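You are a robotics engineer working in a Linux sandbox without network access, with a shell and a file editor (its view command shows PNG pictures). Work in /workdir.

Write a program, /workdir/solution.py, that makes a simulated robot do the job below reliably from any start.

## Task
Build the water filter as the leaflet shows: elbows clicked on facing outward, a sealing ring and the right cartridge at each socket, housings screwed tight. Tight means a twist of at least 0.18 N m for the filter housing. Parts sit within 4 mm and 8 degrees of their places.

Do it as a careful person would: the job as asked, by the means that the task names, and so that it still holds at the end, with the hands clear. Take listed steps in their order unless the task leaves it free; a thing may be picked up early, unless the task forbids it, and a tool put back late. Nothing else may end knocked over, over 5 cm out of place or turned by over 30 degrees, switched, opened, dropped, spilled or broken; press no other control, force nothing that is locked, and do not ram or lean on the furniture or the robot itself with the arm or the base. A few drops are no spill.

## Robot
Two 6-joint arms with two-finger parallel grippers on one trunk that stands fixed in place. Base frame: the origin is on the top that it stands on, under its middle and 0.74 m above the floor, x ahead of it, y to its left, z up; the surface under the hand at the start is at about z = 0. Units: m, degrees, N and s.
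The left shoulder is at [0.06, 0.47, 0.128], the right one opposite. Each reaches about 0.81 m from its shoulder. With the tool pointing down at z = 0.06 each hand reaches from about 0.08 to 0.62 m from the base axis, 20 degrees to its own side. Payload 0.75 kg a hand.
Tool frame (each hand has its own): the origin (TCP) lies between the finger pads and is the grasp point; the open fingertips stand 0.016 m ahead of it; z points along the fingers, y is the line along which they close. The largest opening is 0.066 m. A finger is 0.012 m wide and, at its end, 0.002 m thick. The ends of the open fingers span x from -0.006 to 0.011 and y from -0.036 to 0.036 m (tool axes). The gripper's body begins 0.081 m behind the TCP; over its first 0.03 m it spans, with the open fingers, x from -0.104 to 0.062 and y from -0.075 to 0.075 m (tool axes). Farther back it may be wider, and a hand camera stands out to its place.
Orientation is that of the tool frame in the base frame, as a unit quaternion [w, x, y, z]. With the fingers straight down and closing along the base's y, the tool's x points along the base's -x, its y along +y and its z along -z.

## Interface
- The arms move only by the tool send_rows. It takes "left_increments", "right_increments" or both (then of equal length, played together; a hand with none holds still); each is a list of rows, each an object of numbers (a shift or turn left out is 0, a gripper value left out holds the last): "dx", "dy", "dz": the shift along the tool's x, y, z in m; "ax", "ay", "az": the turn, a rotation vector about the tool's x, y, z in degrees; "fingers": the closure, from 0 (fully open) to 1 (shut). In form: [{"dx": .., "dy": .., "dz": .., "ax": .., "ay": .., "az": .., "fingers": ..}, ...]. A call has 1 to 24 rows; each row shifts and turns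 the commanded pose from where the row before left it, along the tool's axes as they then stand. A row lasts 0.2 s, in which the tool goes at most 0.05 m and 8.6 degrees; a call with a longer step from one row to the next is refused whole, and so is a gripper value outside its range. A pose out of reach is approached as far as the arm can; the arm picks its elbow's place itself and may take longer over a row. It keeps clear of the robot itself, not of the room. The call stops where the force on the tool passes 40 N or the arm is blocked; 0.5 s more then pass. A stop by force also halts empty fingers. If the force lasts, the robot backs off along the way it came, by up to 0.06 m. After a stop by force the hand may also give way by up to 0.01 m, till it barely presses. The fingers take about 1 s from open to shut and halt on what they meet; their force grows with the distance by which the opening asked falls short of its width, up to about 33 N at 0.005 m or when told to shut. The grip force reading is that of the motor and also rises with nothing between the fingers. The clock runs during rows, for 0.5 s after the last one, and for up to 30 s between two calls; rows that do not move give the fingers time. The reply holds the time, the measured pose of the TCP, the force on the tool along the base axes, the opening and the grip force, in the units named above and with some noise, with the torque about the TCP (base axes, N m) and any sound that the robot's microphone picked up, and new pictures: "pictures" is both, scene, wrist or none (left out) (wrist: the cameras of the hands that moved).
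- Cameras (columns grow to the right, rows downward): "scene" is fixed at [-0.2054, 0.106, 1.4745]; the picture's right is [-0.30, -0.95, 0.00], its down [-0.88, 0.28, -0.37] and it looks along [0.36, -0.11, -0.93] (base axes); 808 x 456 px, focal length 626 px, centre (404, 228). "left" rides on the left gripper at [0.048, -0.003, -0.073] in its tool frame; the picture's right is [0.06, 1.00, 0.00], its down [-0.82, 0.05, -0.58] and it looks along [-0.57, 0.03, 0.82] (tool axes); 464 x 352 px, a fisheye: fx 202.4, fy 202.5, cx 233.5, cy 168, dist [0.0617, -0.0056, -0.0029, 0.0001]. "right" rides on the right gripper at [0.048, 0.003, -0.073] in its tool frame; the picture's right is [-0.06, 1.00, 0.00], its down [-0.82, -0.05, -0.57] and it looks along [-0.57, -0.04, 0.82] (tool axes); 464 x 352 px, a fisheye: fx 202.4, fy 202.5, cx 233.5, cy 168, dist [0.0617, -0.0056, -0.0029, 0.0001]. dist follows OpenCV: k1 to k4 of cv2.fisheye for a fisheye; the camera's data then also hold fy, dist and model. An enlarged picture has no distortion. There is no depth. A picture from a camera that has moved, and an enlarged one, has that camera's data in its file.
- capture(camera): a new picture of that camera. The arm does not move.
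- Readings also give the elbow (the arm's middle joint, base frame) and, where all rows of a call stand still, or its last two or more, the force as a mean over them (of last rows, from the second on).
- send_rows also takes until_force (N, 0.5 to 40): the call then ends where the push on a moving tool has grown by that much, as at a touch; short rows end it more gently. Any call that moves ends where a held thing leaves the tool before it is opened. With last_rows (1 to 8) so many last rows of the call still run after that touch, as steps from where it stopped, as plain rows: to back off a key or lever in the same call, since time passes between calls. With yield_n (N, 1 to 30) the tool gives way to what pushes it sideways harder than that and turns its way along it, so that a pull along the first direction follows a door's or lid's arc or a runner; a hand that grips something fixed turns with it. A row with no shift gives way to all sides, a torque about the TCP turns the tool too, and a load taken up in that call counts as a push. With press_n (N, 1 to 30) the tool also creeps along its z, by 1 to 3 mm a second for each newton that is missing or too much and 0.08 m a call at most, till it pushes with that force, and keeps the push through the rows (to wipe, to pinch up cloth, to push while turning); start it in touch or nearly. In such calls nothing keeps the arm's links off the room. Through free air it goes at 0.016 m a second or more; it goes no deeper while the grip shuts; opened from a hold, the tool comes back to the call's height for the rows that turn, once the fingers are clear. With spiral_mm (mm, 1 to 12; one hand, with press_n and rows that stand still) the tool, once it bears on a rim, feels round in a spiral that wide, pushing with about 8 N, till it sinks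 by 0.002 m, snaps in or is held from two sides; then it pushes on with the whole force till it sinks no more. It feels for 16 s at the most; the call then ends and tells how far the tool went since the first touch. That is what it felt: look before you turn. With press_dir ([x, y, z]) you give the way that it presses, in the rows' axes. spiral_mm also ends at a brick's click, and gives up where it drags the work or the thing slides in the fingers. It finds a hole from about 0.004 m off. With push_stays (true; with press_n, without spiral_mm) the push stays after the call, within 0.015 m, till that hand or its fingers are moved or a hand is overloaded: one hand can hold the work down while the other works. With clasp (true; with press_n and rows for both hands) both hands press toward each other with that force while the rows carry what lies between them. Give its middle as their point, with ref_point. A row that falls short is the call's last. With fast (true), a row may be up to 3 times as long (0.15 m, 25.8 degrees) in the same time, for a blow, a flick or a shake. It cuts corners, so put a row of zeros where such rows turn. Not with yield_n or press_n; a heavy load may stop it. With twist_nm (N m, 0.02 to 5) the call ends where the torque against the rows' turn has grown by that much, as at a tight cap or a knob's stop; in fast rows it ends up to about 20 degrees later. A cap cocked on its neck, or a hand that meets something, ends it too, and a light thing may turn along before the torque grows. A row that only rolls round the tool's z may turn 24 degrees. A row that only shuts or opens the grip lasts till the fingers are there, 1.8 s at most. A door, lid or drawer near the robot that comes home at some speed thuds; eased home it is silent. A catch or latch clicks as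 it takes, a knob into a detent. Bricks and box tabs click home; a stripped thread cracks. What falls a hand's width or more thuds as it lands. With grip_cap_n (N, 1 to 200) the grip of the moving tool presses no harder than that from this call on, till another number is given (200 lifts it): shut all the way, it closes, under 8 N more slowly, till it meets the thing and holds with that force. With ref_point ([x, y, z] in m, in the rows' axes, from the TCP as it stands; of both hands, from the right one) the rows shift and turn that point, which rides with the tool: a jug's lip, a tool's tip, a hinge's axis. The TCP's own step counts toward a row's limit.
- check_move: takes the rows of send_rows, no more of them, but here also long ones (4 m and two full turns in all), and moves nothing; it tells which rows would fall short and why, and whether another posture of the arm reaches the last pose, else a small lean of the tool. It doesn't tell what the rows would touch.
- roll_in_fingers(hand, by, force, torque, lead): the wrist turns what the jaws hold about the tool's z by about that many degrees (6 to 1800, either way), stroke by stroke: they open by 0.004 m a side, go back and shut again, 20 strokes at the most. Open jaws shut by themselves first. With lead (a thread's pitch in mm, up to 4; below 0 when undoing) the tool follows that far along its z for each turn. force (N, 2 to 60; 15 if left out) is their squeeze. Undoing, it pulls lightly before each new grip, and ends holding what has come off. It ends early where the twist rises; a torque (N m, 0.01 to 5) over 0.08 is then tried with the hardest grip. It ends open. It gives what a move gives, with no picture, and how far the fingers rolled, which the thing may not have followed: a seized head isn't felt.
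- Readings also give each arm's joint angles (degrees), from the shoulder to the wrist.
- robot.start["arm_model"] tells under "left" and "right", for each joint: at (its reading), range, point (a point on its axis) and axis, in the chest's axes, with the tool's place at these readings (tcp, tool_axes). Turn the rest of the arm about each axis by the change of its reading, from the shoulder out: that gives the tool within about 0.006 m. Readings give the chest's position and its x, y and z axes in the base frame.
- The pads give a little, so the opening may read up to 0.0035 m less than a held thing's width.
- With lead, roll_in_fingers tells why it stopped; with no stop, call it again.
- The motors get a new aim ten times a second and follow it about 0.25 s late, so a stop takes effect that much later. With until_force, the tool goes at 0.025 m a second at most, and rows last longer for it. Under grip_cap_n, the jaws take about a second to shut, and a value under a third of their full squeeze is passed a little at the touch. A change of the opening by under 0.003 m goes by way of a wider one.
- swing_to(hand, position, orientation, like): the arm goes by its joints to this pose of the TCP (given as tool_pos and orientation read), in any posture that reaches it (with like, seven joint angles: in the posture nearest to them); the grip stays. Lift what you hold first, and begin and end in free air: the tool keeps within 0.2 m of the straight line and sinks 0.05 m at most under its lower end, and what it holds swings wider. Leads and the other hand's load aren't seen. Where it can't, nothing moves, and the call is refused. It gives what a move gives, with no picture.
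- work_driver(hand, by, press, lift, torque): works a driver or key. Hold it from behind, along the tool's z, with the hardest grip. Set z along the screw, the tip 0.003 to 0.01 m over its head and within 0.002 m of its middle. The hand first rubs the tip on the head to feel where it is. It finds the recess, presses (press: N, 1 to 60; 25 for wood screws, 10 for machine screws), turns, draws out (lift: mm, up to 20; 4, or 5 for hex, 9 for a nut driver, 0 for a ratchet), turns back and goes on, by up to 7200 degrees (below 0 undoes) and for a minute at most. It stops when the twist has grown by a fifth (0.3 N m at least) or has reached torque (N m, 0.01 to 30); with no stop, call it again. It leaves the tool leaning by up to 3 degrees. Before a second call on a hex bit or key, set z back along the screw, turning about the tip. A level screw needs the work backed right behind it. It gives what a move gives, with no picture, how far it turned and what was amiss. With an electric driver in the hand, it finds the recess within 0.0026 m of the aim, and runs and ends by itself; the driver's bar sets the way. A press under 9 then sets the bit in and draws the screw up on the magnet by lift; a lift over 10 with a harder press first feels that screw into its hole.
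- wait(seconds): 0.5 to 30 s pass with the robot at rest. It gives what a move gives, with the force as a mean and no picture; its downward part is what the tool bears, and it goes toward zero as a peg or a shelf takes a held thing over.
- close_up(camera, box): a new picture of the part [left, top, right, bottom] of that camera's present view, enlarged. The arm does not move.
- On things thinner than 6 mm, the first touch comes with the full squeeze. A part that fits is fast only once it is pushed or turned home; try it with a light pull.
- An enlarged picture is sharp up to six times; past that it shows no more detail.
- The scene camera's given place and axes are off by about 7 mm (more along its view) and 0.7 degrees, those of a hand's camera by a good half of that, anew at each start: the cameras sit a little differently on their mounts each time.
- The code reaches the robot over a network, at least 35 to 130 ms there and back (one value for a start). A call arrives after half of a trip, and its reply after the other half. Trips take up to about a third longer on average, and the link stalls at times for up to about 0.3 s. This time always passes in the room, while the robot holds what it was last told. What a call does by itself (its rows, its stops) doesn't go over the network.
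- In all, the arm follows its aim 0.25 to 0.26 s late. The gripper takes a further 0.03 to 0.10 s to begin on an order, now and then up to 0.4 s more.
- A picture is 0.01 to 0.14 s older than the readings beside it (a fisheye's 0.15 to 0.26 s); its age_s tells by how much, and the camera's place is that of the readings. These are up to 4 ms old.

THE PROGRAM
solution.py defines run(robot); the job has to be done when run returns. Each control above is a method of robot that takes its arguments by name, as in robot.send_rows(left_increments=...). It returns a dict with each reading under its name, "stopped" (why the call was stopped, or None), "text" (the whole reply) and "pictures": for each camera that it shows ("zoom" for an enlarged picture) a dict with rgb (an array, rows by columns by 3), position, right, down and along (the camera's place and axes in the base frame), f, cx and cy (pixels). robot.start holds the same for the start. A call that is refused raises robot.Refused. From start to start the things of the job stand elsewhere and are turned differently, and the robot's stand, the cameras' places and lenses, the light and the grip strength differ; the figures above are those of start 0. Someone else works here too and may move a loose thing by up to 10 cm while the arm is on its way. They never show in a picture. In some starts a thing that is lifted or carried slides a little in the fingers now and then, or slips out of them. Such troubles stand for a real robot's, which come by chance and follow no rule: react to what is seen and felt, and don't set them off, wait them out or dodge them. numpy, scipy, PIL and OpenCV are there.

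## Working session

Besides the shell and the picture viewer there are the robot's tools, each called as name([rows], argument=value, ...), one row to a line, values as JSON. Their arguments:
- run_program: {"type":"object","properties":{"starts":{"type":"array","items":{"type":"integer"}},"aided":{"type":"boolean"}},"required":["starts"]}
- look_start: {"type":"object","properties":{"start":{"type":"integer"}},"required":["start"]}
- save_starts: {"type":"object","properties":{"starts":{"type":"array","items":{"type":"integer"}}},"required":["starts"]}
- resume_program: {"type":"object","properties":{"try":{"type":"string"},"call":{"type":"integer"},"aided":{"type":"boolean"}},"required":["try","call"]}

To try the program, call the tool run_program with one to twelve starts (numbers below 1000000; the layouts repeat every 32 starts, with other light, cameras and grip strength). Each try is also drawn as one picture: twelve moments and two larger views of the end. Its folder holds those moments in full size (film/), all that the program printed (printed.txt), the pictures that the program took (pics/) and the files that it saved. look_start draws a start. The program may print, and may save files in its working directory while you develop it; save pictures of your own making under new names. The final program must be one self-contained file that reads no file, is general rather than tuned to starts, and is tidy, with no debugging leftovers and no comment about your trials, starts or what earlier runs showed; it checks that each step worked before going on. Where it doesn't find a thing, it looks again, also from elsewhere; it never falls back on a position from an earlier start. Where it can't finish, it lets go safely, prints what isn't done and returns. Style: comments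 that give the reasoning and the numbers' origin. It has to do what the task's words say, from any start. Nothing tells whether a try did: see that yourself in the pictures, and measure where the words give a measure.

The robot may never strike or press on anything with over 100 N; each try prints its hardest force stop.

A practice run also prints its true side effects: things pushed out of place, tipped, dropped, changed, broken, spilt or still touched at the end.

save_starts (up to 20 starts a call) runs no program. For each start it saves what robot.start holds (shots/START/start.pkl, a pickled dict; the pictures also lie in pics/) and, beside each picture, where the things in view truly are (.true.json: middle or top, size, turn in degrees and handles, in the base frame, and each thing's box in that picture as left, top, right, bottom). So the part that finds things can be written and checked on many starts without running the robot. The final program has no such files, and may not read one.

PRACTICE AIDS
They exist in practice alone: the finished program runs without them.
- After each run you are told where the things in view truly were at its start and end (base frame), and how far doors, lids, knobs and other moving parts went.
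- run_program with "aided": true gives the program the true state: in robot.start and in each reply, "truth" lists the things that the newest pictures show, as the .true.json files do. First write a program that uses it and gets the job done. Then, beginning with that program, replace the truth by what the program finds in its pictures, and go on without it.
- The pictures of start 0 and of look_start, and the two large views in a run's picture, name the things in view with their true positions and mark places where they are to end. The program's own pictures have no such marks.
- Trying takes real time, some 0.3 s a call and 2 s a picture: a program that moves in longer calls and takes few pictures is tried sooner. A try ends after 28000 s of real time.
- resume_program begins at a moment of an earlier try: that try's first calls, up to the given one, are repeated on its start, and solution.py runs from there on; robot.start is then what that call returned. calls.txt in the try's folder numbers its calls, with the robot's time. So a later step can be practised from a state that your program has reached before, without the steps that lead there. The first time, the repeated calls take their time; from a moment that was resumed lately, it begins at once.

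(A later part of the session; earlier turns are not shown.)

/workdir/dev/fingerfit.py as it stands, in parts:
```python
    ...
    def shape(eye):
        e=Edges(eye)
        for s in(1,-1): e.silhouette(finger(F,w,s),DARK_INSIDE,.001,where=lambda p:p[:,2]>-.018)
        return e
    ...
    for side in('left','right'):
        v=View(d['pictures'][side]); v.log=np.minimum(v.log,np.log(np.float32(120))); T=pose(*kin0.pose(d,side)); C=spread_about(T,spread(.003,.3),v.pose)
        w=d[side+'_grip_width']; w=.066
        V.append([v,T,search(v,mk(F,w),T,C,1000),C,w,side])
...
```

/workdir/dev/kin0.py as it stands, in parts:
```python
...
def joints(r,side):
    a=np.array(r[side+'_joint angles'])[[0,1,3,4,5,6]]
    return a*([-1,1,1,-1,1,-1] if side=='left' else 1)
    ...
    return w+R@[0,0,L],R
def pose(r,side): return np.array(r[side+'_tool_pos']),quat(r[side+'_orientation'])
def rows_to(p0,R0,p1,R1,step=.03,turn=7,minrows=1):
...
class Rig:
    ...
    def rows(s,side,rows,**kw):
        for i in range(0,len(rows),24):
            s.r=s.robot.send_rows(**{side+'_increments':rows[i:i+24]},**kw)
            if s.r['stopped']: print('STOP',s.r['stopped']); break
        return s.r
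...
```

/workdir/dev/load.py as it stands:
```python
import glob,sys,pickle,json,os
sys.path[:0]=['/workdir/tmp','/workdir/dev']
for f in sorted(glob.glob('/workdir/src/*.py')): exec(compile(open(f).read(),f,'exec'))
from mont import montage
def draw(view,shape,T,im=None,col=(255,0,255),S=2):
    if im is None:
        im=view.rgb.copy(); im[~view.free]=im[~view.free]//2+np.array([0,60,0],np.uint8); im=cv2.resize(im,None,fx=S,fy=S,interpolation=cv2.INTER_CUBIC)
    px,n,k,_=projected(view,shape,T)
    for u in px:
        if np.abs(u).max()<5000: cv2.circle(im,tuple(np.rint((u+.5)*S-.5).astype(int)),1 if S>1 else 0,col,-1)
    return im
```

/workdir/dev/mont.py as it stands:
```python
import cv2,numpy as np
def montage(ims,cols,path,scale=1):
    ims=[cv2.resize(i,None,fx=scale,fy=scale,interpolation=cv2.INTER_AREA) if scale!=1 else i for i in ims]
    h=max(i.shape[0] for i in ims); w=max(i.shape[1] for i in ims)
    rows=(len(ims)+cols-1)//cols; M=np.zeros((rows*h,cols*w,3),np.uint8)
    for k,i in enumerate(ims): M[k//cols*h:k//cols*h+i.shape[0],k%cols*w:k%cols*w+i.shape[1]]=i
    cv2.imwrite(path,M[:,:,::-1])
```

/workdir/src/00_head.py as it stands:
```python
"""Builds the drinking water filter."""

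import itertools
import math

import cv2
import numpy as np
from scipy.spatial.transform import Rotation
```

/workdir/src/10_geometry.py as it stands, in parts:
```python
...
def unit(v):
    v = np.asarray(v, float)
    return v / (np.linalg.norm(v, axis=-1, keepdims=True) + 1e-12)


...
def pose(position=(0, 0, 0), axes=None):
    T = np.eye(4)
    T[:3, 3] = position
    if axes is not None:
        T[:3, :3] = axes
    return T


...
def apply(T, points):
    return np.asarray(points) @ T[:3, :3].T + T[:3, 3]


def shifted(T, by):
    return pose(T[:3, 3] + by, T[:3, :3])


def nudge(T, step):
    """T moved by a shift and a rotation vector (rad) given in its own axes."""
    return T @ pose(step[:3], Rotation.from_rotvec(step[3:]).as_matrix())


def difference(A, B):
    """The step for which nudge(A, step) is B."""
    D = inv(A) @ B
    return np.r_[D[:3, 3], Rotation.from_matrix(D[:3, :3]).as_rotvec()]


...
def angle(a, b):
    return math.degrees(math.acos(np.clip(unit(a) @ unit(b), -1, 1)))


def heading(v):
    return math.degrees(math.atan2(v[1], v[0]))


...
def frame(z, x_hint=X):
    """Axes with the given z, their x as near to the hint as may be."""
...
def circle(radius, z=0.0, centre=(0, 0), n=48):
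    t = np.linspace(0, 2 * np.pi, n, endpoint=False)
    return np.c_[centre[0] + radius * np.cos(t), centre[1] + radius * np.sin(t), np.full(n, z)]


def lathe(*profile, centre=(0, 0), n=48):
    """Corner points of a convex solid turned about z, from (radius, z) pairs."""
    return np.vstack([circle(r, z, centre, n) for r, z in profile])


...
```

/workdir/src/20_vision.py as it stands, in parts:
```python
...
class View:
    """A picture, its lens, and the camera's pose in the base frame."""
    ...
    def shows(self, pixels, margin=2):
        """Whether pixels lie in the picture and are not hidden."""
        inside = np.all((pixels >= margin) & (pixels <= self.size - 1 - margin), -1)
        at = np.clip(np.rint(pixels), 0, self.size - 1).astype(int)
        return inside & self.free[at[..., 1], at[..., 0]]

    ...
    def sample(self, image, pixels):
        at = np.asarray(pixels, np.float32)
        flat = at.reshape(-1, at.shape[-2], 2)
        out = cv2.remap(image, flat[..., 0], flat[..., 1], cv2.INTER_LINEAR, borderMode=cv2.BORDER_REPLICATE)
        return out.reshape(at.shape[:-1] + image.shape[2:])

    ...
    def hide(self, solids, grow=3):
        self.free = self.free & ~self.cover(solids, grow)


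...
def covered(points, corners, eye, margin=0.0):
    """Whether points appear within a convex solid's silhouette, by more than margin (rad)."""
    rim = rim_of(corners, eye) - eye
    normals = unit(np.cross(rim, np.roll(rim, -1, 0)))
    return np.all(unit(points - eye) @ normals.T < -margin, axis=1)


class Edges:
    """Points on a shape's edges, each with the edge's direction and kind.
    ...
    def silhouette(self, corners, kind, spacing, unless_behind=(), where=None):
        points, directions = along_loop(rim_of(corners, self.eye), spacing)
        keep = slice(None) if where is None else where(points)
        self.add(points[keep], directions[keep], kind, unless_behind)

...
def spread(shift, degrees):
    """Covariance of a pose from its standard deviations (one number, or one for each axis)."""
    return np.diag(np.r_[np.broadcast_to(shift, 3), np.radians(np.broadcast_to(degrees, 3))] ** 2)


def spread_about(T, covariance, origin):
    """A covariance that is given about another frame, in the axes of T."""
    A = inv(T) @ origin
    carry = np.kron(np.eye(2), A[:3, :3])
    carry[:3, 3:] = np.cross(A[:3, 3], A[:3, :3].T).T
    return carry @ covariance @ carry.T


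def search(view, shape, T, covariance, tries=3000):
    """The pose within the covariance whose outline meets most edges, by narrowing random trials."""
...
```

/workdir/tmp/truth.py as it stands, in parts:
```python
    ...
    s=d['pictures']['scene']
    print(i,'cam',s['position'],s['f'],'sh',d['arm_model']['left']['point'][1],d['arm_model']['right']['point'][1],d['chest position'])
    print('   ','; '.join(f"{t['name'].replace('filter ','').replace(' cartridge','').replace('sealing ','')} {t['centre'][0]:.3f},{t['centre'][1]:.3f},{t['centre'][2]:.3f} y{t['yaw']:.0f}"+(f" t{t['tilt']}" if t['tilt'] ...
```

```bash
cd /workdir; cat > src/30_shapes.py <<'E'
# ---------------------------------------------------------------------------
# Shapes. Sizes were measured in enlarged pictures of the parts and the hand.
# A part's own frame has its origin in the middle of its foot, and z up.
# ---------------------------------------------------------------------------

# The base: x runs from IN to OUT, and the labels lie on the -y side.
SLAB = np.array([0.27, 0.13, 0.028])
SOCKETS = [np.array([x, 0.0204]) for x in (-0.087, 0.0, 0.087)]
SOCKET_TOP, SOCKET_RADIUS, SOCKET_BORE = 0.047, 0.023, 0.018
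STEMS = [np.array([x, -0.045]) for x in (-0.109, 0.109)]
STEM_TOP, STEM_RADIUS = 0.043, 0.0047
LABEL_Y, LABEL_HALF = -0.0203, (0.0283, 0.0061)

BOARD = np.array([0.25, 0.25, 0.012])
# The ribbed board carries the rings this high, and a board's pegs stand about as tall.
RIB_TOP, PEG_TOP = 0.020, 0.028

# The leaflet leans back from its lower edge, which is its frame's x axis.
LEAFLET_HALF_WIDTH, LEAFLET_TOP = 0.21, np.array([0.0, 0.146, 0.265])

OPEN = 0.066
# The middle of the fingers' gripping faces lies this far along the tool's x.
PAD_X = 0.003


def rounded_slab(size, r=0.002):
    x, y, z = size / [2, 2, 1]
    cuts = ((0, r, r), (r, 0, r), (r, r, 0), (0.3 * r, r, 0.3 * r), (r, 0.3 * r, 0.3 * r))
    return np.vstack([box((a - x, x - a), (b - y, y - b), (c, z - c)) for a, b, c in cuts])


SOCKET_SOLIDS = [lathe((SOCKET_RADIUS, SLAB[2]), (SOCKET_RADIUS, SOCKET_TOP), centre=c, n=16) for c in SOCKETS]


def base_outline(eye):
    edges = Edges(eye)
    for centre in SOCKETS:
        edges.silhouette(circle(SOCKET_BORE, SOCKET_TOP, centre), DARK_INSIDE, 0.003)
        x, (half_x, half_y) = centre[0], LABEL_HALF
        label = box((x - half_x, x + half_x), (LABEL_Y - half_y, LABEL_Y + half_y), (SLAB[2],))
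        edges.silhouette(label, DARK_INSIDE, 0.003 if x >= 0 else 0.005, SOCKET_SOLIDS)
    edges.silhouette(rounded_slab(SLAB), PALE_ON_WOOD, 0.006, SOCKET_SOLIDS)
    return edges


def board_outline(eye):
    edges = Edges(eye)
    edges.silhouette(rounded_slab(BOARD), PALE_ON_WOOD, 0.008)
    return edges


LEAFLET_SHEET = np.array([[x, 0, 0] + k * LEAFLET_TOP for x in (-LEAFLET_HALF_WIDTH, LEAFLET_HALF_WIDTH)
                          for k in (0, 1)])


def leaflet_outline(eye):
    edges = Edges(eye)
    edges.silhouette(LEAFLET_SHEET, PALE_ON_WOOD, 0.008)
    return edges


def finger(width, side):
    """The tapering front part of a finger, in the tool frame."""
    y = side * (width / 2 + np.array([0.0, 0.0013, 0.0032, 0.0227]))
    return np.vstack([box((-0.0009, 0.0084), y[:2], (0.0165,)), box((-0.0162, 0.0194), y[2:], (-0.035,))])


def finger_root(width, side):
    y = side * (width / 2 + np.array([0.002, 0.029]))
    return box((-0.026, 0.028), y, (-0.033, -0.07))


def fingers_outline(width):
    def outline(eye):
        edges = Edges(eye)
        for side in (1, -1):
            edges.silhouette(finger(width, side), DARK_INSIDE, 0.001, where=lambda p: p[:, 2] > -0.018)
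        return edges
    return outline


def gripper_solids(width):
    """What a hand's camera sees of that hand."""
    rail = box((-0.04, 0.02), (-0.076, 0.076), (-0.07, -0.1))
    return [part(width, side) for part in (finger, finger_root) for side in (1, -1)] + [rail]


class Part:
    """A thing to be fitted. pose is None until it has been found."""

    kind = ""
    radius = height = 0.0
    is_round = True

    def __init__(self, name, colour):
        self.name, self.colour = name, colour
        self.pose = None
        self.fitted = False

    @property
    def middle(self):
        return apply(self.pose, [0, 0, self.height / 2])

    @property
    def tilt(self):
        return angle(self.pose[:3, 2], Z)

    def solids(self):
        """Convex pieces that hide what is behind them."""
        return [lathe((self.radius, 0), (self.radius, self.height))]

    def cylinders(self):
        """(pose of the middle, radius, half length) of the pieces to keep clear of."""
        return [(pose((0, 0, self.height / 2)), self.radius, self.height / 2)]

    def skin(self):
        """Points on the surface, to test it against other things."""
        return np.vstack([apply(T, circle(r, z, n=10)) for T, r, half in self.cylinders()
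                          for z in np.linspace(-half, half, 2 + int(half / 0.012))])


class Elbow(Part):
    """Its spout points along x."""

    kind = "elbow"
    radius, height = 0.0095, 0.031
    is_round = False
    SPOUT = pose((0, 0, 0.022), ry(90))
    SPOUT_RADIUS, SPOUT_END, COLLET_RADIUS, COLLET_END = 0.0075, 0.0215, 0.0065, 0.0245
    BODY = lathe((0.0088, 0), (0.0095, 0.001), (0.0095, 0.027), (0.0088, 0.0293), (0.0075, 0.0305), (0.0055, 0.031))
    ARM = apply(SPOUT, lathe((SPOUT_RADIUS, 0), (SPOUT_RADIUS, SPOUT_END - 0.001), (0.0068, SPOUT_END)))
    COLLET = apply(SPOUT, lathe((COLLET_RADIUS, SPOUT_END), (COLLET_RADIUS, COLLET_END)))

    def solids(self):
        return [self.BODY, self.ARM, self.COLLET]

    def cylinders(self):
        half = self.COLLET_END / 2
        return super().cylinders() + [(self.SPOUT @ pose((0, 0, half)), self.SPOUT_RADIUS, half)]

    def outline(self, eye):
        edges = Edges(eye)
        kind = BLUE_INSIDE if self.colour == "blue" else GREEN_INSIDE
        collet_in_front = [self.COLLET] if eye[0] > self.SPOUT_END else []
        edges.silhouette(self.BODY, kind, 0.001, [self.ARM] + collet_in_front)
        edges.silhouette(self.ARM, kind, 0.001, [self.BODY] + collet_in_front)
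        edges.silhouette(self.COLLET, ANY, 0.001, [self.BODY, self.ARM])
        return edges


class Ring(Part):
    kind = "ring"
    radius, height = 0.0285, 0.005
    BORE = 0.0245

    def solids(self):
        outer, inner = circle(self.radius, n=12), circle(self.BORE - 0.001, n=12)
        pieces = [np.vstack([outer[[k - 1, k]] * 1.035, inner[[k - 1, k]]]) for k in range(12)]
        return [np.vstack([piece, piece + self.height * Z]) for piece in pieces]

    def outline(self, eye):
        edges = Edges(eye)
        edges.silhouette(lathe((self.radius, 0), (self.radius, self.height)), RED_INSIDE, 0.002)
        # The hole is what shows through both the upper and the lower inner edge.
        for near, far in itertools.permutations([circle(self.BORE, z) for z in (0, self.height)]):
            edges.silhouette(near, -RED_INSIDE, 0.002, where=lambda p: covered(p, far, eye))
        return edges


class Cartridge(Part):
    """Both ends are alike."""

    kind = "cartridge"
    radius, height = 0.015, 0.105
    BORE = 0.0055

    def outline(self, eye):
        edges = Edges(eye)
        kind = {"blue": BLUE_INSIDE, "black": DARK_INSIDE, "white": ANY}[self.colour]
        edges.silhouette(self.solids()[0], kind, 0.002)
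        for z, outward in ((0, -1), (self.height, 1)):
            if outward * (eye[2] - z) > 0.02:
                edges.silhouette(circle(self.BORE, z, n=24), DARK_INSIDE, 0.0015)
        return edges


class Housing(Part):
    """A clear tube between an open collar at the foot and a closed cap on top."""

    kind = "housing"
    radius, height = 0.028, 0.125
    BORE, COLLAR_TOP, CAP_FOOT = 0.0243, 0.016, 0.105
    COLLAR = lathe((radius, 0), (radius, COLLAR_TOP))
    CAP = lathe((radius - 0.0003, CAP_FOOT), (radius - 0.0003, height))

    def solids(self):
        return [self.COLLAR, self.CAP]

    def outline(self, eye):
        edges = Edges(eye)
        cap_is_nearer = eye[2] > self.height / 2
        edges.silhouette(self.CAP, ANY, 0.003, [] if cap_is_nearer else [self.COLLAR])
        edges.silhouette(self.COLLAR, ANY, 0.003, [self.CAP] if cap_is_nearer else [])
        if eye[2] > self.COLLAR_TOP + 0.01:
            edges.silhouette(circle(self.BORE, self.COLLAR_TOP), ANY, 0.003, [self.CAP])
        elif eye[2] < -0.01:
            edges.silhouette(circle(self.BORE, 0), ANY, 0.003)
        return edges
E
cat > src/40_arm.py <<'E'
# ---------------------------------------------------------------------------
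# The arms: kinematics, the error of their readings, and moving them.
# ---------------------------------------------------------------------------

SIDES = ("left", "right")
# Link sizes and joint ranges are those of robot.start["arm_model"]. The six moving
# joints are counted the same way in both arms: the left arm reads three of them negated.
UPPER_ARM, FOREARM, HAND = np.array([0.06, 0.0, 0.3]), 0.3, 0.2
JOINT_SIGNS = {"left": np.array([-1, 1, 1, -1, 1, -1]), "right": np.ones(6)}
JOINT_AXES = (2, 1, 1, 2, 1, 2)
# Kept inside the ranges by what the readings may be off, and clear of the two
# singular postures: the straight elbow (11 degrees) and the straight wrist (0).
LOWEST = np.array([-120.0, -80, 23, -140, 14, -168])
HIGHEST = np.array([120.0, 66, 165, 140, 121, 168])
# A joint sticks until its aim is this far ahead of it.
STICTION = np.zeros(6)
# The tool pointing down, with its camera on the side of the robot.
DOWN = np.diag([-1.0, 1, -1])


class Trouble(Exception):
    """A step did not work out."""


def spins(axis, degrees):
    c, s = np.cos(np.radians(degrees)), np.sin(np.radians(degrees))
    R = np.zeros(np.shape(degrees) + (3, 3))
    i, j = (axis + 1) % 3, (axis + 2) % 3
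    R[..., axis, axis], R[..., i, i], R[..., j, j], R[..., j, i], R[..., i, j] = 1, c, c, s, -s
    return R


def links(q, shoulder):
    """Elbow, wrist, tool pose and joint axes for joint angles (..., 6)."""
    R, frames = np.eye(3), []
    for k, axis in enumerate(JOINT_AXES):
        R = R @ spins(axis, q[..., k])
        frames.append(R)
    elbow = shoulder + frames[1] @ UPPER_ARM
    wrist = elbow + FOREARM * frames[2][..., 2]
    tool = np.zeros(q.shape[:-1] + (4, 4))
    tool[..., :3, :3], tool[..., :3, 3], tool[..., 3, 3] = R, wrist + HAND * R[..., 2], 1
    return elbow, wrist, tool, np.stack([F[..., axis] for F, axis in zip(frames, JOINT_AXES)], -2)


def joints_for(tool, shoulder):
    """Joint angles, elbow up and wrist bent down, for tool poses (..., 4, 4)."""
    R = tool[..., :3, :3]
    wrist = tool[..., :3, 3] - HAND * R[..., 2] - shoulder
    out = np.hypot(wrist[..., 0], wrist[..., 1])
    upper, crank = np.linalg.norm(UPPER_ARM), math.atan2(UPPER_ARM[0], UPPER_ARM[2])
    bend = np.arccos(np.clip((out ** 2 + wrist[..., 2] ** 2 - upper ** 2 - FOREARM ** 2) / (2 * upper * FOREARM), -1, 1))
    lean = np.arctan2(out, wrist[..., 2]) - np.arctan2(FOREARM * np.sin(bend), upper + FOREARM * np.cos(bend))
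    first = np.degrees([np.arctan2(wrist[..., 1], wrist[..., 0]), lean - crank, bend + crank])
    M = np.swapaxes(spins(2, first[0]) @ spins(1, first[1] + first[2]), -1, -2) @ R
    last = np.degrees([np.arctan2(M[..., 1, 2], M[..., 0, 2]), np.arccos(np.clip(M[..., 2, 2], -1, 1)),
                       np.arctan2(M[..., 2, 1], -M[..., 2, 0])])
    return np.moveaxis(np.concatenate([first, last]), 0, -1)


def in_range(q):
    return np.all((q >= LOWEST) & (q <= HIGHEST), -1)


def leaning(azimuth, lean, roll=0.0):
    """Tool axes that lean from straight down toward the azimuth, and are then rolled."""
    return rz(azimuth) @ ry(-lean) @ DOWN @ rz(roll)


def quaternion_pose(position, wxyz):
    return pose(position, Rotation.from_quat(np.roll(wxyz, -1)).as_matrix())


class Arm:
    """One arm. Its poses are the true ones, as far as the calibration knows them."""

    # The readings' error: each joint's offset (degrees), each joint's sag (degrees for
    # each N m of weight it bears), the camera's place on its mount (m, rad) and a shift
    # of the whole arm (m). These are their standard deviations before any picture.
    OFFSET, SAG, MOUNT, SHIFT = slice(0, 6), slice(6, 12), slice(12, 18), slice(18, 21)
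    ERROR_SPREAD = np.r_[1, 1, 1.5, 2.5, 2.5, 4, 0.01, 0.15, 0.4, 1, 1, 1, [0.004] * 3, [0.006] * 3, [0.0015] * 3]

    def __init__(self, link, side):
        self.link, self.side = link, side
        start = link.reply
        self.shoulder = np.add(start["chest position"], start["arm_model"][side]["point"][1])
        self.nominal_mount = inv(self.read_pose) @ View(start["pictures"][side]).read_pose
        self.error = np.zeros(len(self.ERROR_SPREAD))
        self.heading = np.zeros(6)
        self.holding = None
        self.in_hand = None

    def reading(self, name):
        return np.array(self.link.reply[f"{self.side}_{name}"])

    @property
    def read_pose(self):
        return quaternion_pose(self.reading("tool_pos"), self.reading("orientation"))

    @property
    def read_joints(self):
        return np.delete(self.reading("joint angles"), 2) * JOINT_SIGNS[self.side]

    @property
    def width(self):
        return float(self.reading("grip_width"))

    def joint_error(self, q, error):
        # Rough masses of upper arm, forearm and hand do: the sag's size is fitted.
        elbow, wrist, tool, axes = links(q, self.shoulder)
        masses = ((0.8, 1, (self.shoulder + elbow) / 2), (0.7, 2, (elbow + wrist) / 2),
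                  (0.8, 5, apply(tool, [-0.01, 0, -0.11])))
        pivots = np.array([self.shoulder, self.shoulder, elbow, wrist, wrist, wrist])
        torque = sum((np.arange(6) <= last) * (np.cross(at - pivots, -9.81 * mass * Z) * axes).sum(1)
                     for mass, last, at in masses)
        return error[self.OFFSET] + error[self.SAG] * torque

    def tool_under(self, error):
        q = self.read_joints
        read, true = links(np.array([q, q + self.joint_error(q, error)]), self.shoulder)[2]
        return shifted(true @ inv(read) @ self.read_pose, error[self.SHIFT])

    def mount_under(self, error):
        return nudge(self.nominal_mount, error[self.MOUNT])

    @property
    def tool(self):
        return self.tool_under(self.error)

    @property
    def camera(self):
        return self.tool @ self.mount_under(self.error)

    @property
    def origin(self):
        return self.shoulder + self.error[self.SHIFT]

    def joints_for(self, tool):
        return joints_for(np.asarray(tool), self.origin)

    @property
    def joints(self):
        """The true joint angles now."""
        q = self.read_joints
        q = q + self.joint_error(q, self.error)
        finer = self.joints_for(self.tool)
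        return finer if np.abs(finer - q).max() < 3 else q

    def send(self, rows, **options):
        return self.link.call("send_rows", **{f"{self.side}_increments": rows}, **options)

    def rows_along(self, path):
        """Rows that take the tool through these joint angles, leading each joint by its stiction."""
        q = self.joints
        aims, turned_at = [q + STICTION * self.heading], q.copy()
        for q in path:
            moves = np.abs(q - turned_at) > 0.06
            self.heading = np.where(moves, np.sign(q - turned_at), self.heading)
            turned_at = np.where(moves, q, turned_at)
            aims.append(q + STICTION * self.heading)
        aims = np.array([q - self.joint_error(q, self.error) for q in aims])
        tools, rows = links(aims, self.shoulder)[2], []
        for a, b in zip(tools, tools[1:]):
            step = difference(a, b)
            parts = int(max(np.linalg.norm(step[:3]) / 0.049, np.linalg.norm(step[3:]) / 0.148)) + 1
            for k in range(parts):
                shift = Rotation.from_rotvec(-step[3:] * k / parts).apply(step[:3]) / parts
                values = np.r_[shift, np.degrees(step[3:]) / parts]
                rows.append(dict(zip(("dx", "dy", "dz", "ax", "ay", "az"), values.tolist())))
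        return rows

    def paced(self, corners, speed):
        """Joint angles, one set for each row, along straight joint paths with a gentle start and end."""
        corners = np.vstack([self.joints, corners])
        fine = np.vstack([corners[:1]] + [np.linspace(a, b, 2 + int(np.abs(b - a).max()))[1:]
                                          for a, b in zip(corners, corners[1:])])
        tools = links(fine, self.origin)[2]
        way = np.linalg.norm(np.diff(tools[:, :3, 3], axis=0), axis=1)
        swing = np.linalg.norm(np.diff(tools[:, :3, :3], axis=0), axis=(1, 2)) / math.sqrt(2)
        # A row lasts 0.2 s and may turn the tool 8.6 degrees (0.15 rad).
        cost = np.r_[0, np.cumsum(np.maximum(way / (0.2 * speed), swing / 0.13) + 1e-9)]
        n = int(cost[-1] + min(2, 3 * cost[-1])) + 1
        pace = np.minimum(1, np.minimum(np.arange(1, n + 1), np.arange(n, 0, -1)) / 3)
        at = np.cumsum(pace) / pace.sum() * cost[-1]
        return np.array([np.interp(at, cost, column) for column in fine.T]).T

    def follow(self, corners, speed=0.2, **options):
        """Moves through the joint angles; tells why the robot stopped short, if it did."""
        rows = self.rows_along(self.paced(corners, speed)) + [{}]
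        for first in range(0, len(rows), 24):
            stopped = self.send(rows[first:first + 24], **options)["stopped"]
            if stopped:
                return stopped
        return None

    def line_to(self, tool):
        """Joint angles along the straight line to a tool pose."""
        start = self.tool
        step = difference(start, tool)
        n = 1 + int(max(np.linalg.norm(step[:3]) / 0.005, np.linalg.norm(step[3:]) / 0.05))
        path = np.vstack([self.joints, self.joints_for([nudge(start, step * k / n) for k in range(1, n + 1)])])
        path = np.unwrap(path, period=360, axis=0)
        if np.abs(np.diff(path, axis=0)).max() > 25:
            raise Trouble("the arm cannot go straight there")
        return path[1:]

    def glide(self, tool, speed=0.1, **options):
        return self.follow(self.line_to(tool), speed, **options)

    def settle(self, tool, point=(0, 0, 0), across=0.001, height=0.002, degrees=1.0, tries=5):
        """Corrects until a point of the tool is where it would be in that pose."""
        for attempt in range(tries + 1):
            miss = apply(self.tool, point) - apply(tool, point)
            if np.hypot(*miss[:2]) < across and abs(miss[2]) < height and gap(self.tool, tool)[1] < degrees:
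                return True
            if attempt < tries:
                self.glide(tool)
        return False

    def set_opening(self, width, force=200):
        self.send([{"fingers": float(np.clip(1 - width / OPEN, 0, 1))}, {}], grip_cap_n=force)

    def view(self, picture):
        view = View(picture, self.camera)
        view.hide([apply(self.tool, solid) for solid in gripper_solids(self.width)], int(view.focal[0] / 80))
        return view

    def look(self):
        return self.view(self.link.robot.capture(camera=self.side)["pictures"][self.side])

    def look_closely(self, points, margin):
        """An enlarged picture that takes in the points and a margin (m) round them."""
        wide = self.link.lenses[self.side]
        wide.pose = self.camera
        points = np.atleast_2d(points)
        pixels = np.clip(wide.pixels(points), 0, wide.size)
        border = margin * wide.focal[0] / np.linalg.norm(points - wide.eye, axis=1).min()
        low = np.clip(pixels.min(0) - border, 0, wide.size - 24)
        high = np.clip(pixels.max(0) + border, low + 24, wide.size)
        reply = self.link.robot.close_up(camera=self.side, box=np.r_[low, high].astype(int).tolist())
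        return self.view(reply["pictures"]["zoom"])


class Link:
    """The robot and its newest readings."""

    def __init__(self, robot):
        self.robot, self.reply = robot, robot.start
        self.lenses = {side: View(robot.start["pictures"][side]) for side in SIDES}

    def call(self, name, **arguments):
        reply = getattr(self.robot, name)(**arguments)
        self.reply = {**self.reply, **reply}
        return reply


class Calibration:
    """A Kalman filter for the errors of both arms and the place of the base on the table."""

    # What the error model leaves over, at the tool.
    UNEXPLAINED = spread(0.0008, 0.25)

    def __init__(self, arms):
        self.arms, n = list(arms), len(Arm.ERROR_SPREAD)
        self.span = {arm: slice(3 + k * n, 3 + (k + 1) * n) for k, arm in enumerate(self.arms)}
        self.state = np.zeros(3 + 2 * n)
        self.covariance = np.diag(np.r_[1, 1, 1, Arm.ERROR_SPREAD, Arm.ERROR_SPREAD] ** 2)

    def base_under(self, state):
        return pose((state[0], state[1], 0), rz(state[2]))

    @property
    def base(self):
        return self.base_under(self.state)

    def loosen_base(self, shift, degrees):
        self.covariance[:3, :3] += np.diag([shift, shift, degrees]) ** 2

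    def reset_base(self, T):
        self.state[:3] = T[0, 3], T[1, 3], heading(T[:3, 0])
        self.covariance[:3], self.covariance[:, :3] = 0, 0
        self.loosen_base(0.03, 8)

    def camera_under(self, arm, state):
        error = state[self.span[arm]]
        return arm.tool_under(error) @ arm.mount_under(error)

    def slopes(self, arm, predict):
        here, slopes = predict(self.state), np.zeros((6, len(self.state)))
        for k in np.r_[0:3, self.span[arm]]:
            slopes[:, k] = difference(here, predict(self.state + 1e-4 * (np.arange(len(self.state)) == k))) / 1e-4
        return slopes

    def learn(self, arm, predict, seen, noise):
        """Takes in one pose that a camera saw; refuses it if it lies over five deviations off."""
        slopes, miss = self.slopes(arm, predict), difference(predict(self.state), seen)
        weight = np.linalg.inv(slopes @ self.covariance @ slopes.T + noise)
        if miss @ weight @ miss > 45:
            return False
        gain = self.covariance @ slopes.T @ weight
        self.state = self.state + gain @ miss
        self.covariance = self.covariance - gain @ slopes @ self.covariance
        self.covariance = (self.covariance + self.covariance.T) / 2
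        for each in self.arms:
            each.error = self.state[self.span[each]]
        return True

    def base_in_camera(self, arm):
        return lambda state: inv(self.camera_under(arm, state)) @ self.base_under(state)

    def base_spread(self, arm):
        """How far the base may appear from where it is expected, for the arm as it stands."""
        slopes = self.slopes(arm, self.base_in_camera(arm))
        return slopes @ self.covariance @ slopes.T + spread_about(self.base, self.UNEXPLAINED, arm.tool)

    def learn_base(self, arm, view, found):
        noise = np.linalg.inv(found.information + np.eye(6)) + spread_about(found.pose, self.UNEXPLAINED, arm.tool)
        return self.learn(arm, self.base_in_camera(arm), inv(view.pose) @ found.pose, noise)

    def learn_mount(self, arm, picture):
        """Finds the camera's place on the hand from the open, empty fingers in its picture."""
        def tool_in_camera(state):
            return inv(arm.mount_under(state[self.span[arm]]))

        view, outline = View(picture, arm.camera), fingers_outline(arm.width)
        # Only the step from the nearly black fingers counts, not steps among lighter things.
        view.log = np.minimum(view.log, np.float32(math.log(120)))
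        loose = spread_about(arm.tool, spread(0.004, 0.4), view.pose)
        found = fit([view], outline, search(view, outline, arm.tool, loose), 4 * loose, arm.tool)
        if found.support < 0.9:
            return False
        noise = np.linalg.inv(found.information + np.eye(6)) + spread(0.0002, 0.1)
        return self.learn(arm, tool_in_camera, inv(view.pose) @ found.pose, noise)
E
cat > src/50_room.py <<'E'
# ---------------------------------------------------------------------------
# What is in the way, and paths round it.
# ---------------------------------------------------------------------------

# The table top that the robot is bolted to; walls rise from its far and right edges.
TABLE_X, TABLE_Y = (-0.05, 0.74), (-0.645, 0.55)
# No part is taller than a housing on a board or on its socket.
TALLEST = 0.17


def grid(x, y, z):
    return box(*(np.linspace(*axis) for axis in (x, y, z)))


def balls(points, radius):
    return np.c_[points, np.broadcast_to(radius, len(points))]


# The hand behind its fingers as balls (x, y, z, radius) in the tool frame, each with some
# 6 mm to spare: the rail, the fisheye, the bracket opposite it, and the wrist.
HAND_BALLS = np.vstack([
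    balls(grid((-0.024, 0.012, 3), (-0.064, 0.064, 8), (-0.09, -0.09, 1)), 0.021),
    balls(grid((0.03, 0.051, 2), (0, 0, 1), (-0.079, -0.079, 1)), 0.02),
    balls(grid((-0.098, -0.098, 1), (-0.014, 0.014, 3), (-0.11, -0.098, 2)), 0.021),
    balls(grid((-0.075, -0.05, 2), (-0.012, 0.012, 2), (-0.118, -0.118, 1)), 0.025),
    balls(grid((-0.005, -0.005, 1), (0, 0, 1), (-0.2, -0.125, 4)), 0.046)])


def hand_balls(width):
    """The whole hand; the fingers have next to nothing to spare at their tips, more farther back."""
    rows = []
    for z, x_low, x_high, inner, outer, radius in (
            (0.0155, 0.0, 0.0075, 0.001, 0.001, 0.001), (0.008, -0.002, 0.009, 0.0015, 0.003, 0.0015),
            (0.0, -0.004, 0.01, 0.0025, 0.006, 0.0025), (-0.01, -0.006, 0.011, 0.004, 0.009, 0.004),
            (-0.022, -0.01, 0.014, 0.006, 0.014, 0.006), (-0.04, -0.02, 0.021, 0.009, 0.022, 0.009),
            (-0.06, -0.016, 0.018, 0.013, 0.02, 0.012)):
        y = width / 2 + np.array([inner, outer])
        rows.append(balls(box(np.linspace(x_low, x_high, 3), np.r_[y, -y], (z,)), radius))
    return np.vstack(rows + [HAND_BALLS])


class Block:
    """A box, or with one half size less a cylinder about z, centred on its pose."""

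    def __init__(self, T, *half):
        self.into, self.centre, self.half = inv(T), T[:3, 3], np.array(half)
        self.reach = np.linalg.norm(half)

    def distance(self, points):
        p = apply(self.into, points)
        if len(self.half) == 2:
            p = np.stack([np.hypot(p[..., 0], p[..., 1]), p[..., 2]], -1)
        beyond = np.abs(p) - self.half
        return np.linalg.norm(np.maximum(beyond, 0), axis=-1) + np.minimum(beyond.max(-1), 0)


def rod(a, b, radius):
    return Block(pose((a + b) / 2, frame(b - a)), radius, np.linalg.norm(b - a) / 2 + radius / 2)


def part_blocks(part, T):
    return [Block(T @ middle, radius, half) for middle, radius, half in part.cylinders()]


def base_blocks(T):
    blocks = [Block(T @ pose((0, 0, SLAB[2] / 2)), *SLAB / 2)]
    blocks += [Block(T @ pose((*c, SOCKET_TOP / 2)), SOCKET_RADIUS, SOCKET_TOP / 2) for c in SOCKETS]
    return blocks + [Block(T @ pose((*c, STEM_TOP / 2)), STEM_RADIUS, STEM_TOP / 2) for c in STEMS]


def leaflet_block(T):
    lean = frame(LEAFLET_TOP)
    middle = LEAFLET_TOP / 2 + 0.045 * lean[:, 1]
    return Block(T @ pose(middle, lean), LEAFLET_HALF_WIDTH + 0.005, 0.05, np.linalg.norm(LEAFLET_TOP) / 2 + 0.005)


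def segment_distance(points, a, b):
    along = b - a
    share = np.clip(((points - a) * along).sum(-1, keepdims=True) / (along * along).sum(-1, keepdims=True), 0, 1)
    return np.linalg.norm(points - a - share * along, axis=-1)


class Space:
    """The room as one arm meets it, with its fingers at a given opening and perhaps a load."""

    def __init__(self, arm, blocks, width, load=None):
        self.arm, self.blocks = arm, blocks
        self.balls = hand_balls(width)
        if load is not None:
            self.balls = np.vstack([self.balls, balls(load, 0.002)])

    def clearance(self, q):
        """Least gap to anything, for each set of joint angles (n, 6); -1 outside the joints' ranges."""
        q = np.atleast_2d(q)
        result, valid = np.full(len(q), -1.0), np.flatnonzero(in_range(q))
        for first in range(0, len(valid), 200):
            some = valid[first:first + 200]
            result[some] = self._clearance(q[some])
        return result

    def _clearance(self, q):
        shoulder = self.arm.origin
        elbow, wrist, tool, _ = links(q, shoulder)
        hand = np.einsum("nij,kj->nki", tool[:, :3, :3], self.balls[:, :3]) + tool[:, None, :3, 3]
        limb = elbow[:, None] + np.linspace(0, 1, 7)[:, None] * (wrist - elbow)[:, None]
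        points = np.concatenate([hand, limb], 1)
        radii = np.r_[self.balls[:, 3], 0.075, 0.07, 0.05, 0.05, 0.05, 0.05, 0.05]
        walls = np.minimum(TABLE_X[1] - points[..., 0], points[..., 1] - TABLE_Y[0])
        least = (np.minimum(points[..., 2], walls - 0.01) - radii).min(1)
        for block in self.blocks:
            near = np.linalg.norm(points - block.centre, axis=-1) - radii < block.reach + 0.04
            which, ball = np.nonzero(near)
            np.minimum.at(least, which, block.distance(points[near]) - radii[ball])
        # The hand against its own arm; the balls next to the wrist belong there.
        far = np.linalg.norm(self.balls[:, :3] + HAND * Z, axis=1) > 0.085
        for a, b, radius in ((shoulder, elbow[:, None], 0.05), (elbow[:, None], wrist[:, None], 0.026),
                             (shoulder * [1, 1, 0], shoulder * [1, 1, 0.3], 0.11)):
            own = segment_distance(hand[:, far], a, b) - radius - self.balls[far, 3]
            least = np.minimum(least, own.min(1) + 0.01)
        return np.minimum(least, 0.04)

    def clearance_at(self, tools):
        return self.clearance(self.arm.joints_for(tools))

    def passable(self, corners, margin=0.02):
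        """Whether a joint path keeps the margin, bar what its two ends themselves lack."""
        path = np.vstack([np.linspace(a, b, 2 + int(np.abs(b - a).max() / 1.5)) for a, b in zip(corners, corners[1:])])
        gaps = self._clearance(path)
        way = np.r_[0, np.cumsum(np.linalg.norm(np.diff(links(path, self.arm.origin)[2][:, :3, 3], axis=0), axis=1))]
        needed = np.minimum(margin, np.minimum(gaps[0] + 0.15 * way, gaps[-1] + 0.15 * (way[-1] - way)) - 0.002)
        return bool(np.all(gaps >= needed))

    def route(self, goal):
        """Corners of a free joint path to the goal: the shortest of those that rise and draw back at its ends."""
        start, ways_out = self.arm.joints, []
        for end in (start, goal):
            tool = links(end, self.arm.origin)[2]
            inward = unit((self.arm.origin - tool[:3, 3]) * [1, 1, 0])
            moves = [up * Z + back * inward for up in (0.03, 0.07, 0.12, 0.18, 0.25) for back in (0, 0.05, 0.12)]
            raised = self.arm.joints_for([shifted(tool, move) for move in moves])
            # Tipping the whole arm back at the shoulder raises the hand in any posture.
            tipped = [end - [0, a, b, 0, -c, 0] for a, b, c in ((12, 0, 6), (25, 0, 15), (35, -10, 20), (25, 20, 35))]
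            options = np.vstack([raised, np.clip(tipped, LOWEST, HIGHEST)])
            options = options[(self.clearance(options) > 0.02) & (np.abs(options - end).max(1) < 100)]
            ways_out.append([[]] + [[q] for q in options])
        paths = [np.array([start, *a, *b, goal]) for a in ways_out[0] for b in ways_out[1]]
        paths.sort(key=lambda path: np.linalg.norm(np.diff(path, axis=0) * [1, 1, 0.7, 0.3, 0.4, 0.2], axis=1).sum())
        for path in paths:
            if self.passable(path):
                return path[1:]
        raise Trouble("no free path")
E
cat > src/60_find.py <<'E'
# ---------------------------------------------------------------------------
# Finding things.
# ---------------------------------------------------------------------------

def plan_view(view, z, step):
    """The level z of the table as if seen from above: log colours, validity, and each cell's place."""
    xs, ys = np.arange(*TABLE_X, step), np.arange(*TABLE_Y, step)
    places = np.stack([*np.meshgrid(xs, ys, indexing="ij"), np.full((len(xs), len(ys)), z)], -1)
    pixels = view.pixels(places)
    steep = unit(places - view.eye)[..., 2] < -0.35
    return view.sample(view.log, pixels), view.shows(pixels) & steep, places


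def spot_base(view):
    """Likely poses of the base, best first: where its dark sockets and labels show on a light slab."""
    step = 0.003
    colours, valid, places = plan_view(view, 0.035, step)
    light = colours.mean(-1)
    # Dark spots smaller than 4.5 cm stand out from a closing of that size.
    dark = np.clip(cv2.morphologyEx(light, cv2.MORPH_CLOSE, np.ones((15, 15))) - light, 0, 0.4) * valid
    cells = (np.indices((101, 101)).transpose(1, 2, 0) - 50) * step
    best = []
    for yaw in range(0, 360, 5):
        p = cells @ rz(yaw)[:2, :2]
        spots = sum(np.linalg.norm(p - c, axis=-1) < SOCKET_BORE for c in SOCKETS)
        spots = spots + sum(np.all(np.abs(p - [c[0], LABEL_Y]) < LABEL_HALF, -1) for c in SOCKETS[1:])
        rest = np.all(np.abs(p) < SLAB[:2] / 2, -1) & (spots == 0)
        score = cv2.filter2D(dark.astype(np.float32), -1, (spots / spots.sum() - 1.5 * rest / rest.sum()).astype(np.float32))
        at = np.unravel_index(score.argmax(), score.shape)
        best.append((score[at], pose(places[at] * [1, 1, 0], rz(yaw))))
    poses = []
    for _, T in sorted(best, key=lambda entry: -entry[0]):
        if all(gap(T, other)[0] > 0.03 or gap(T, other)[1] > 20 for other in poses):
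            poses.append(T)
    return poses[:3]
E
cat > src/70_bench.py <<'E'
# ---------------------------------------------------------------------------
# The workbench: what is known to stand on it, and looking it over.
# ---------------------------------------------------------------------------

class Bench:
    def __init__(self, robot):
        self.link = Link(robot)
        self.arms = [Arm(self.link, side) for side in SIDES]
        self.calibration = Calibration(self.arms)
        self.elbows = [Elbow("blue elbow", "blue"), Elbow("green elbow", "green")]
        self.rings = [Ring("sealing ring", "red") for _ in SOCKETS]
        self.cartridges = [Cartridge("sediment cartridge", "white"), Cartridge("carbon cartridge", "black"),
                           Cartridge("membrane cartridge", "blue")]
        self.housings = [Housing("filter housing", "white") for _ in SOCKETS]
        self.parts = self.elbows + self.rings + self.cartridges + self.housings
        self.boards, self.leaflet = [], None
        self.base_found = self.surveyed = False

    @property
    def base(self):
        return self.calibration.base

    def other(self, arm):
        return self.arms[1 - self.arms.index(arm)]

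    def standing(self, but=()):
        """The found parts that are in no hand."""
        held = [arm.holding for arm in self.arms]
        return [part for part in self.parts if part.pose is not None and part not in held and part not in but]

    def blocks(self, arm, but=(), other_arm=True):
        # The mast between the arms.
        blocks = [Block(pose((0, 0, 0.4)), 0.06, 0.4)]
        if other_arm:
            other = self.other(arm)
            elbow, wrist, tool, _ = links(other.joints, other.origin)
            blocks += [rod(other.origin, elbow, 0.07), rod(elbow, wrist, 0.06), rod(wrist, tool[:3, 3], 0.11)]
        if self.leaflet is not None:
            blocks.append(leaflet_block(self.leaflet))
        else:
            # Until it is found, the leaflet may be anywhere at the back of the table.
            blocks.append(Block(pose((0.65, 0, 0)), 0.17, 0.45, LEAFLET_TOP[2] + 0.01))
        if not self.surveyed:
            return blocks + [Block(pose((0.4, 0, 0)), 0.3, 0.7, TALLEST - 0.02)]
        blocks += base_blocks(self.base)
        blocks += [Block(T @ pose((0, 0, BOARD[2] / 2)), *BOARD / 2) for T in self.boards]
        for part in self.standing(but):
            blocks += part_blocks(part, part.pose)
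        return blocks

    def space(self, arm, but=()):
        load = None if arm.holding is None else apply(arm.in_hand, arm.holding.skin())
        return Space(arm, self.blocks(arm, but), arm.width, load)

    def travel(self, arm, tool):
        """Takes the arm to a tool pose through free air."""
        goal = arm.joints_for(tool)
        if not in_range(goal):
            raise Trouble("out of reach")
        stopped = arm.follow(self.space(arm).route(goal))
        distance, degrees = gap(arm.tool, tool)
        if distance > 0.03 or degrees > 8:
            raise Trouble(f"the {arm.side} arm fell short by {distance:.3f} m ({stopped})")

    def rest_pose(self, arm):
        """High up near the shoulder, clear of the other arm and of the parts."""
        side = np.sign(arm.shoulder[1])
        return pose(arm.shoulder * [1, 1, 0] + [0.2, -0.06 * side, 0.3], leaning(-17 * side, 15))

    def rest(self, arm):
        if gap(arm.tool, self.rest_pose(arm))[0] > 0.03:
            self.travel(arm, self.rest_pose(arm))

    def viewpoints(self, arm, target, distances, leans, swings, rolls):
        """Free tool poses that show the target in the upper part of the picture, above the fingers."""
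        azimuth, poses = heading(target - arm.origin), []
        sight = unit([-0.2, 0, 1])
        for distance, lean, swing, roll in itertools.product(distances, leans, swings, rolls):
            axes = leaning(azimuth + swing, lean, roll)
            poses.append(pose(target - axes @ (distance * sight + arm.nominal_mount[:3, 3]), axes))
        poses = np.array(poses)
        return poses[self.space(arm).clearance_at(poses) > 0.02]

    def occluders(self, but=()):
        solids = [apply(part.pose, solid) for part in self.standing(but) for solid in part.solids()]
        for arm in self.arms:
            if arm.holding is not None and arm.holding not in but:
                solids += [apply(arm.tool @ arm.in_hand, solid) for solid in arm.holding.solids()]
        return solids

    def sight_base(self, arm, view):
        """The base's pose as this view shows it, or None. The calibration learns from it."""
        view = copy.copy(view)
        view.hide(self.occluders())
        expected, covariance = self.base, self.calibration.base_spread(arm)
        loose = 4 * covariance + spread(0.002, 0.5)
        for start in (expected, None):
            start = search(view, base_outline, expected, loose) if start is None else start
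            found = fit([view], base_outline, start, 4 * loose, expected)
            if found.support > 0.8 and found.count > 50:
                local = fit([view], base_outline, found.pose, covariance, expected, reaches=(2, 2))
                if self.calibration.learn_base(arm, view, found):
                    # The same pose relative to the camera, whose own pose has just been corrected.
                    return arm.camera @ inv(view.pose) @ local.pose
        return None

    def find_base(self, arm):
        """Looks for the base afresh over the middle of the table."""
        for target in ((0.27, -0.03, 0), (0.25, 0.1, 0), (0.25, -0.16, 0), (0.4, -0.03, 0), (0.15, -0.03, 0)):
            poses = self.viewpoints(arm, np.array(target), (0.4, 0.35), (10, 20, 30), (0, 20, -20), (0, 30, -30))
            if not len(poses):
                continue
            self.travel(arm, poses[0])
            view = arm.look()
            for guess in spot_base(view):
                self.calibration.reset_base(guess)
                if self.sight_base(arm, view) is not None:
                    self.base_found = True
                    return
        raise Trouble("the filter base was not found")

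    def calibrate(self, arm, count=7):
        """Views the base from postures as unlike each other as may be."""
        for _ in range(3):
            self.calibration.learn_mount(arm, self.link.robot.capture(camera=arm.side)["pictures"][arm.side])
        if not self.base_found:
            self.find_base(arm)
        poses = self.viewpoints(arm, self.base[:3, 3], (0.27, 0.35), (-15, 0, 15, 30, 45), (-50, -25, 0, 25, 50),
                                (-90, -45, 0, 45, 90))
        postures, chosen = arm.joints_for(poses) * [1, 1, 1, 1.5, 1.5, 0.5], []
        for _ in range(count):
            apart = np.linalg.norm(postures[:, None] - postures[chosen or [0]], axis=-1).min(1)
            chosen.append(int(apart.argmax()))
        sightings = 0
        for k in sorted(chosen, key=lambda k: postures[k, 5]):
            self.travel(arm, poses[k])
            sightings += self.sight_base(arm, arm.look()) is not None
        return sightings
E
sed -i 's/^import itertools/import copy\nimport itertools/' src/00_head.py
cat > dev/aid.py <<'E'
# development helpers: logging robot, truth seeding
from load import *
import time, traceback, load
class Spy:
    """logs every call; saves pictures with the believed state"""
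    def __init__(s,robot): s.r=robot; s.start=robot.start; s.Refused=robot.Refused; s.n=0; s.truth={}; s.take(robot.start); s.f=open('spy.txt','w'); s.t=0
    def take(s,r):
        if r.get('truth'): s.last=r['truth']
    def __getattr__(s,name):
        def f(**k):
            r=getattr(s.r,name)(**k); s.n+=1; s.take(r); s.t=r.get('t',s.t)
            d={a:(len(b) if 'increments' in a else b) for a,b in k.items()}
            extra=[l for l in r['text'].split('\n') if not l.startswith(('left_','right_','chest','t:','left joints','right joints','truth')) and 'times; it has' not in l]
            side='left' if 'left_increments' in k or k.get('hand')=='left' else 'right'
            s.f.write(f"#{s.n} t={s.t} {name} {d} {r.get(side+'_tool_pos','')} F{r.get(side+'_contact_force','')} M{r.get(side+'_moment','')} w={r.get(side+'_grip_width','')} {' | '.join(extra)[:400]}\n"); s.f.flush()
            return r
        return f
    def say(s,*a): s.f.write('>> '+' '.join(str(x) for x in a)+'\n'); s.f.flush()
    def true(s):
        s.capture(camera='scene'); return s.last
def true_pose(t,part):
    c=np.array(t['centre']); R=rz(t['yaw'])
    if t['tilt']==0: return pose(c-R@[.0075 if part.kind=='elbow' else 0,0,part.height/2],R)
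    return None
def seed(bench,truth):
    used=set()
    for t in truth:
        if 'board' in t['name']: bench.boards.append(pose([*t['centre'][:2],0],rz(t['yaw'])))
        if t['name']=='leaflet': bench.leaflet=pose([*t['centre'][:2],0],rz(t['yaw']))@pose((0,-.096,0))
        for p in bench.parts:
            if p.name==t['name'] and id(p) not in used: used.add(id(p)); p.pose=true_pose(t,p); p.truth=t; break
    bench.surveyed=True
def mm(v): return np.round(np.asarray(v)*1000,1)
def dd(A,B):
    d=difference(A,B); R=A[:3,:3]; return f"{mm(R@d[:3])}mm {np.round(np.degrees(R@d[3:]),1)}deg"
def save(name,im): cv2.imwrite(name,im[:,:,::-1])
def guard(fn):
    def run(robot):
        spy=Spy(robot)
        try: fn(spy)
        except Exception: spy.say(traceback.format_exc()); print(traceback.format_exc()[-600:])
    return run
E
cat > solution.py <<'E'
import sys; sys.path.insert(0,'/workdir/dev')
from aid import *
@guard
def run(R):
    b=Bench(R); J=[]
    old=Arm.follow
    def follow(self,corners,speed=.2,**k):
        h0=self.heading.copy(); q0=self.joints; r=old(self,corners,speed,**k); J.append((self.side,h0,self.heading.copy(),q0,np.array(corners)[-1],self.joints)); return r
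    Arm.follow=follow
    for a in b.arms: b.rest(a)
    for a in b.arms:
        n=b.calibrate(a); b.rest(a); R.say(a.side,n,np.round(a.error[:12],2),mm(a.error[12:]),b.calibration.state[:3])
    truth=R.true(); seed(b,truth); R.say([t for t in truth if t['name']=='filter base'])
    out=[]
    for p in b.parts:
        if p.pose is None: continue
        a=b.arms[0] if p.pose[1,3]>0 else b.arms[1]; b.rest(b.other(a))
        P=b.viewpoints(a,p.middle,(.2,.25),(20,30,10,0,40),(0,30,-30,60,-60),(0,40,-40))
        if not len(P): R.say('no view',p.name); continue
        b.travel(a,P[0]); 
        for k in range(2): a.glide(P[0]); R.say('settle',dd(P[0],a.tool))
        v=a.look_closely(apply(p.pose,p.skin()),.015); v.hide(b.occluders([p]))
        C=spread(.004,(2,2,3)); f=fit([v],p.outline,search(v,p.outline,p.pose,C),C*4,p.pose)
        R.say(p.name,round(f.support,2),dd(p.pose,f.pose)); out.append((p.name,v.rgb,v.pose,v.focal,v.centre,v.free,p.pose,f.pose))
    pickle.dump((J,out),open('log.pkl','wb'))
E
```

```text
(no output)
```

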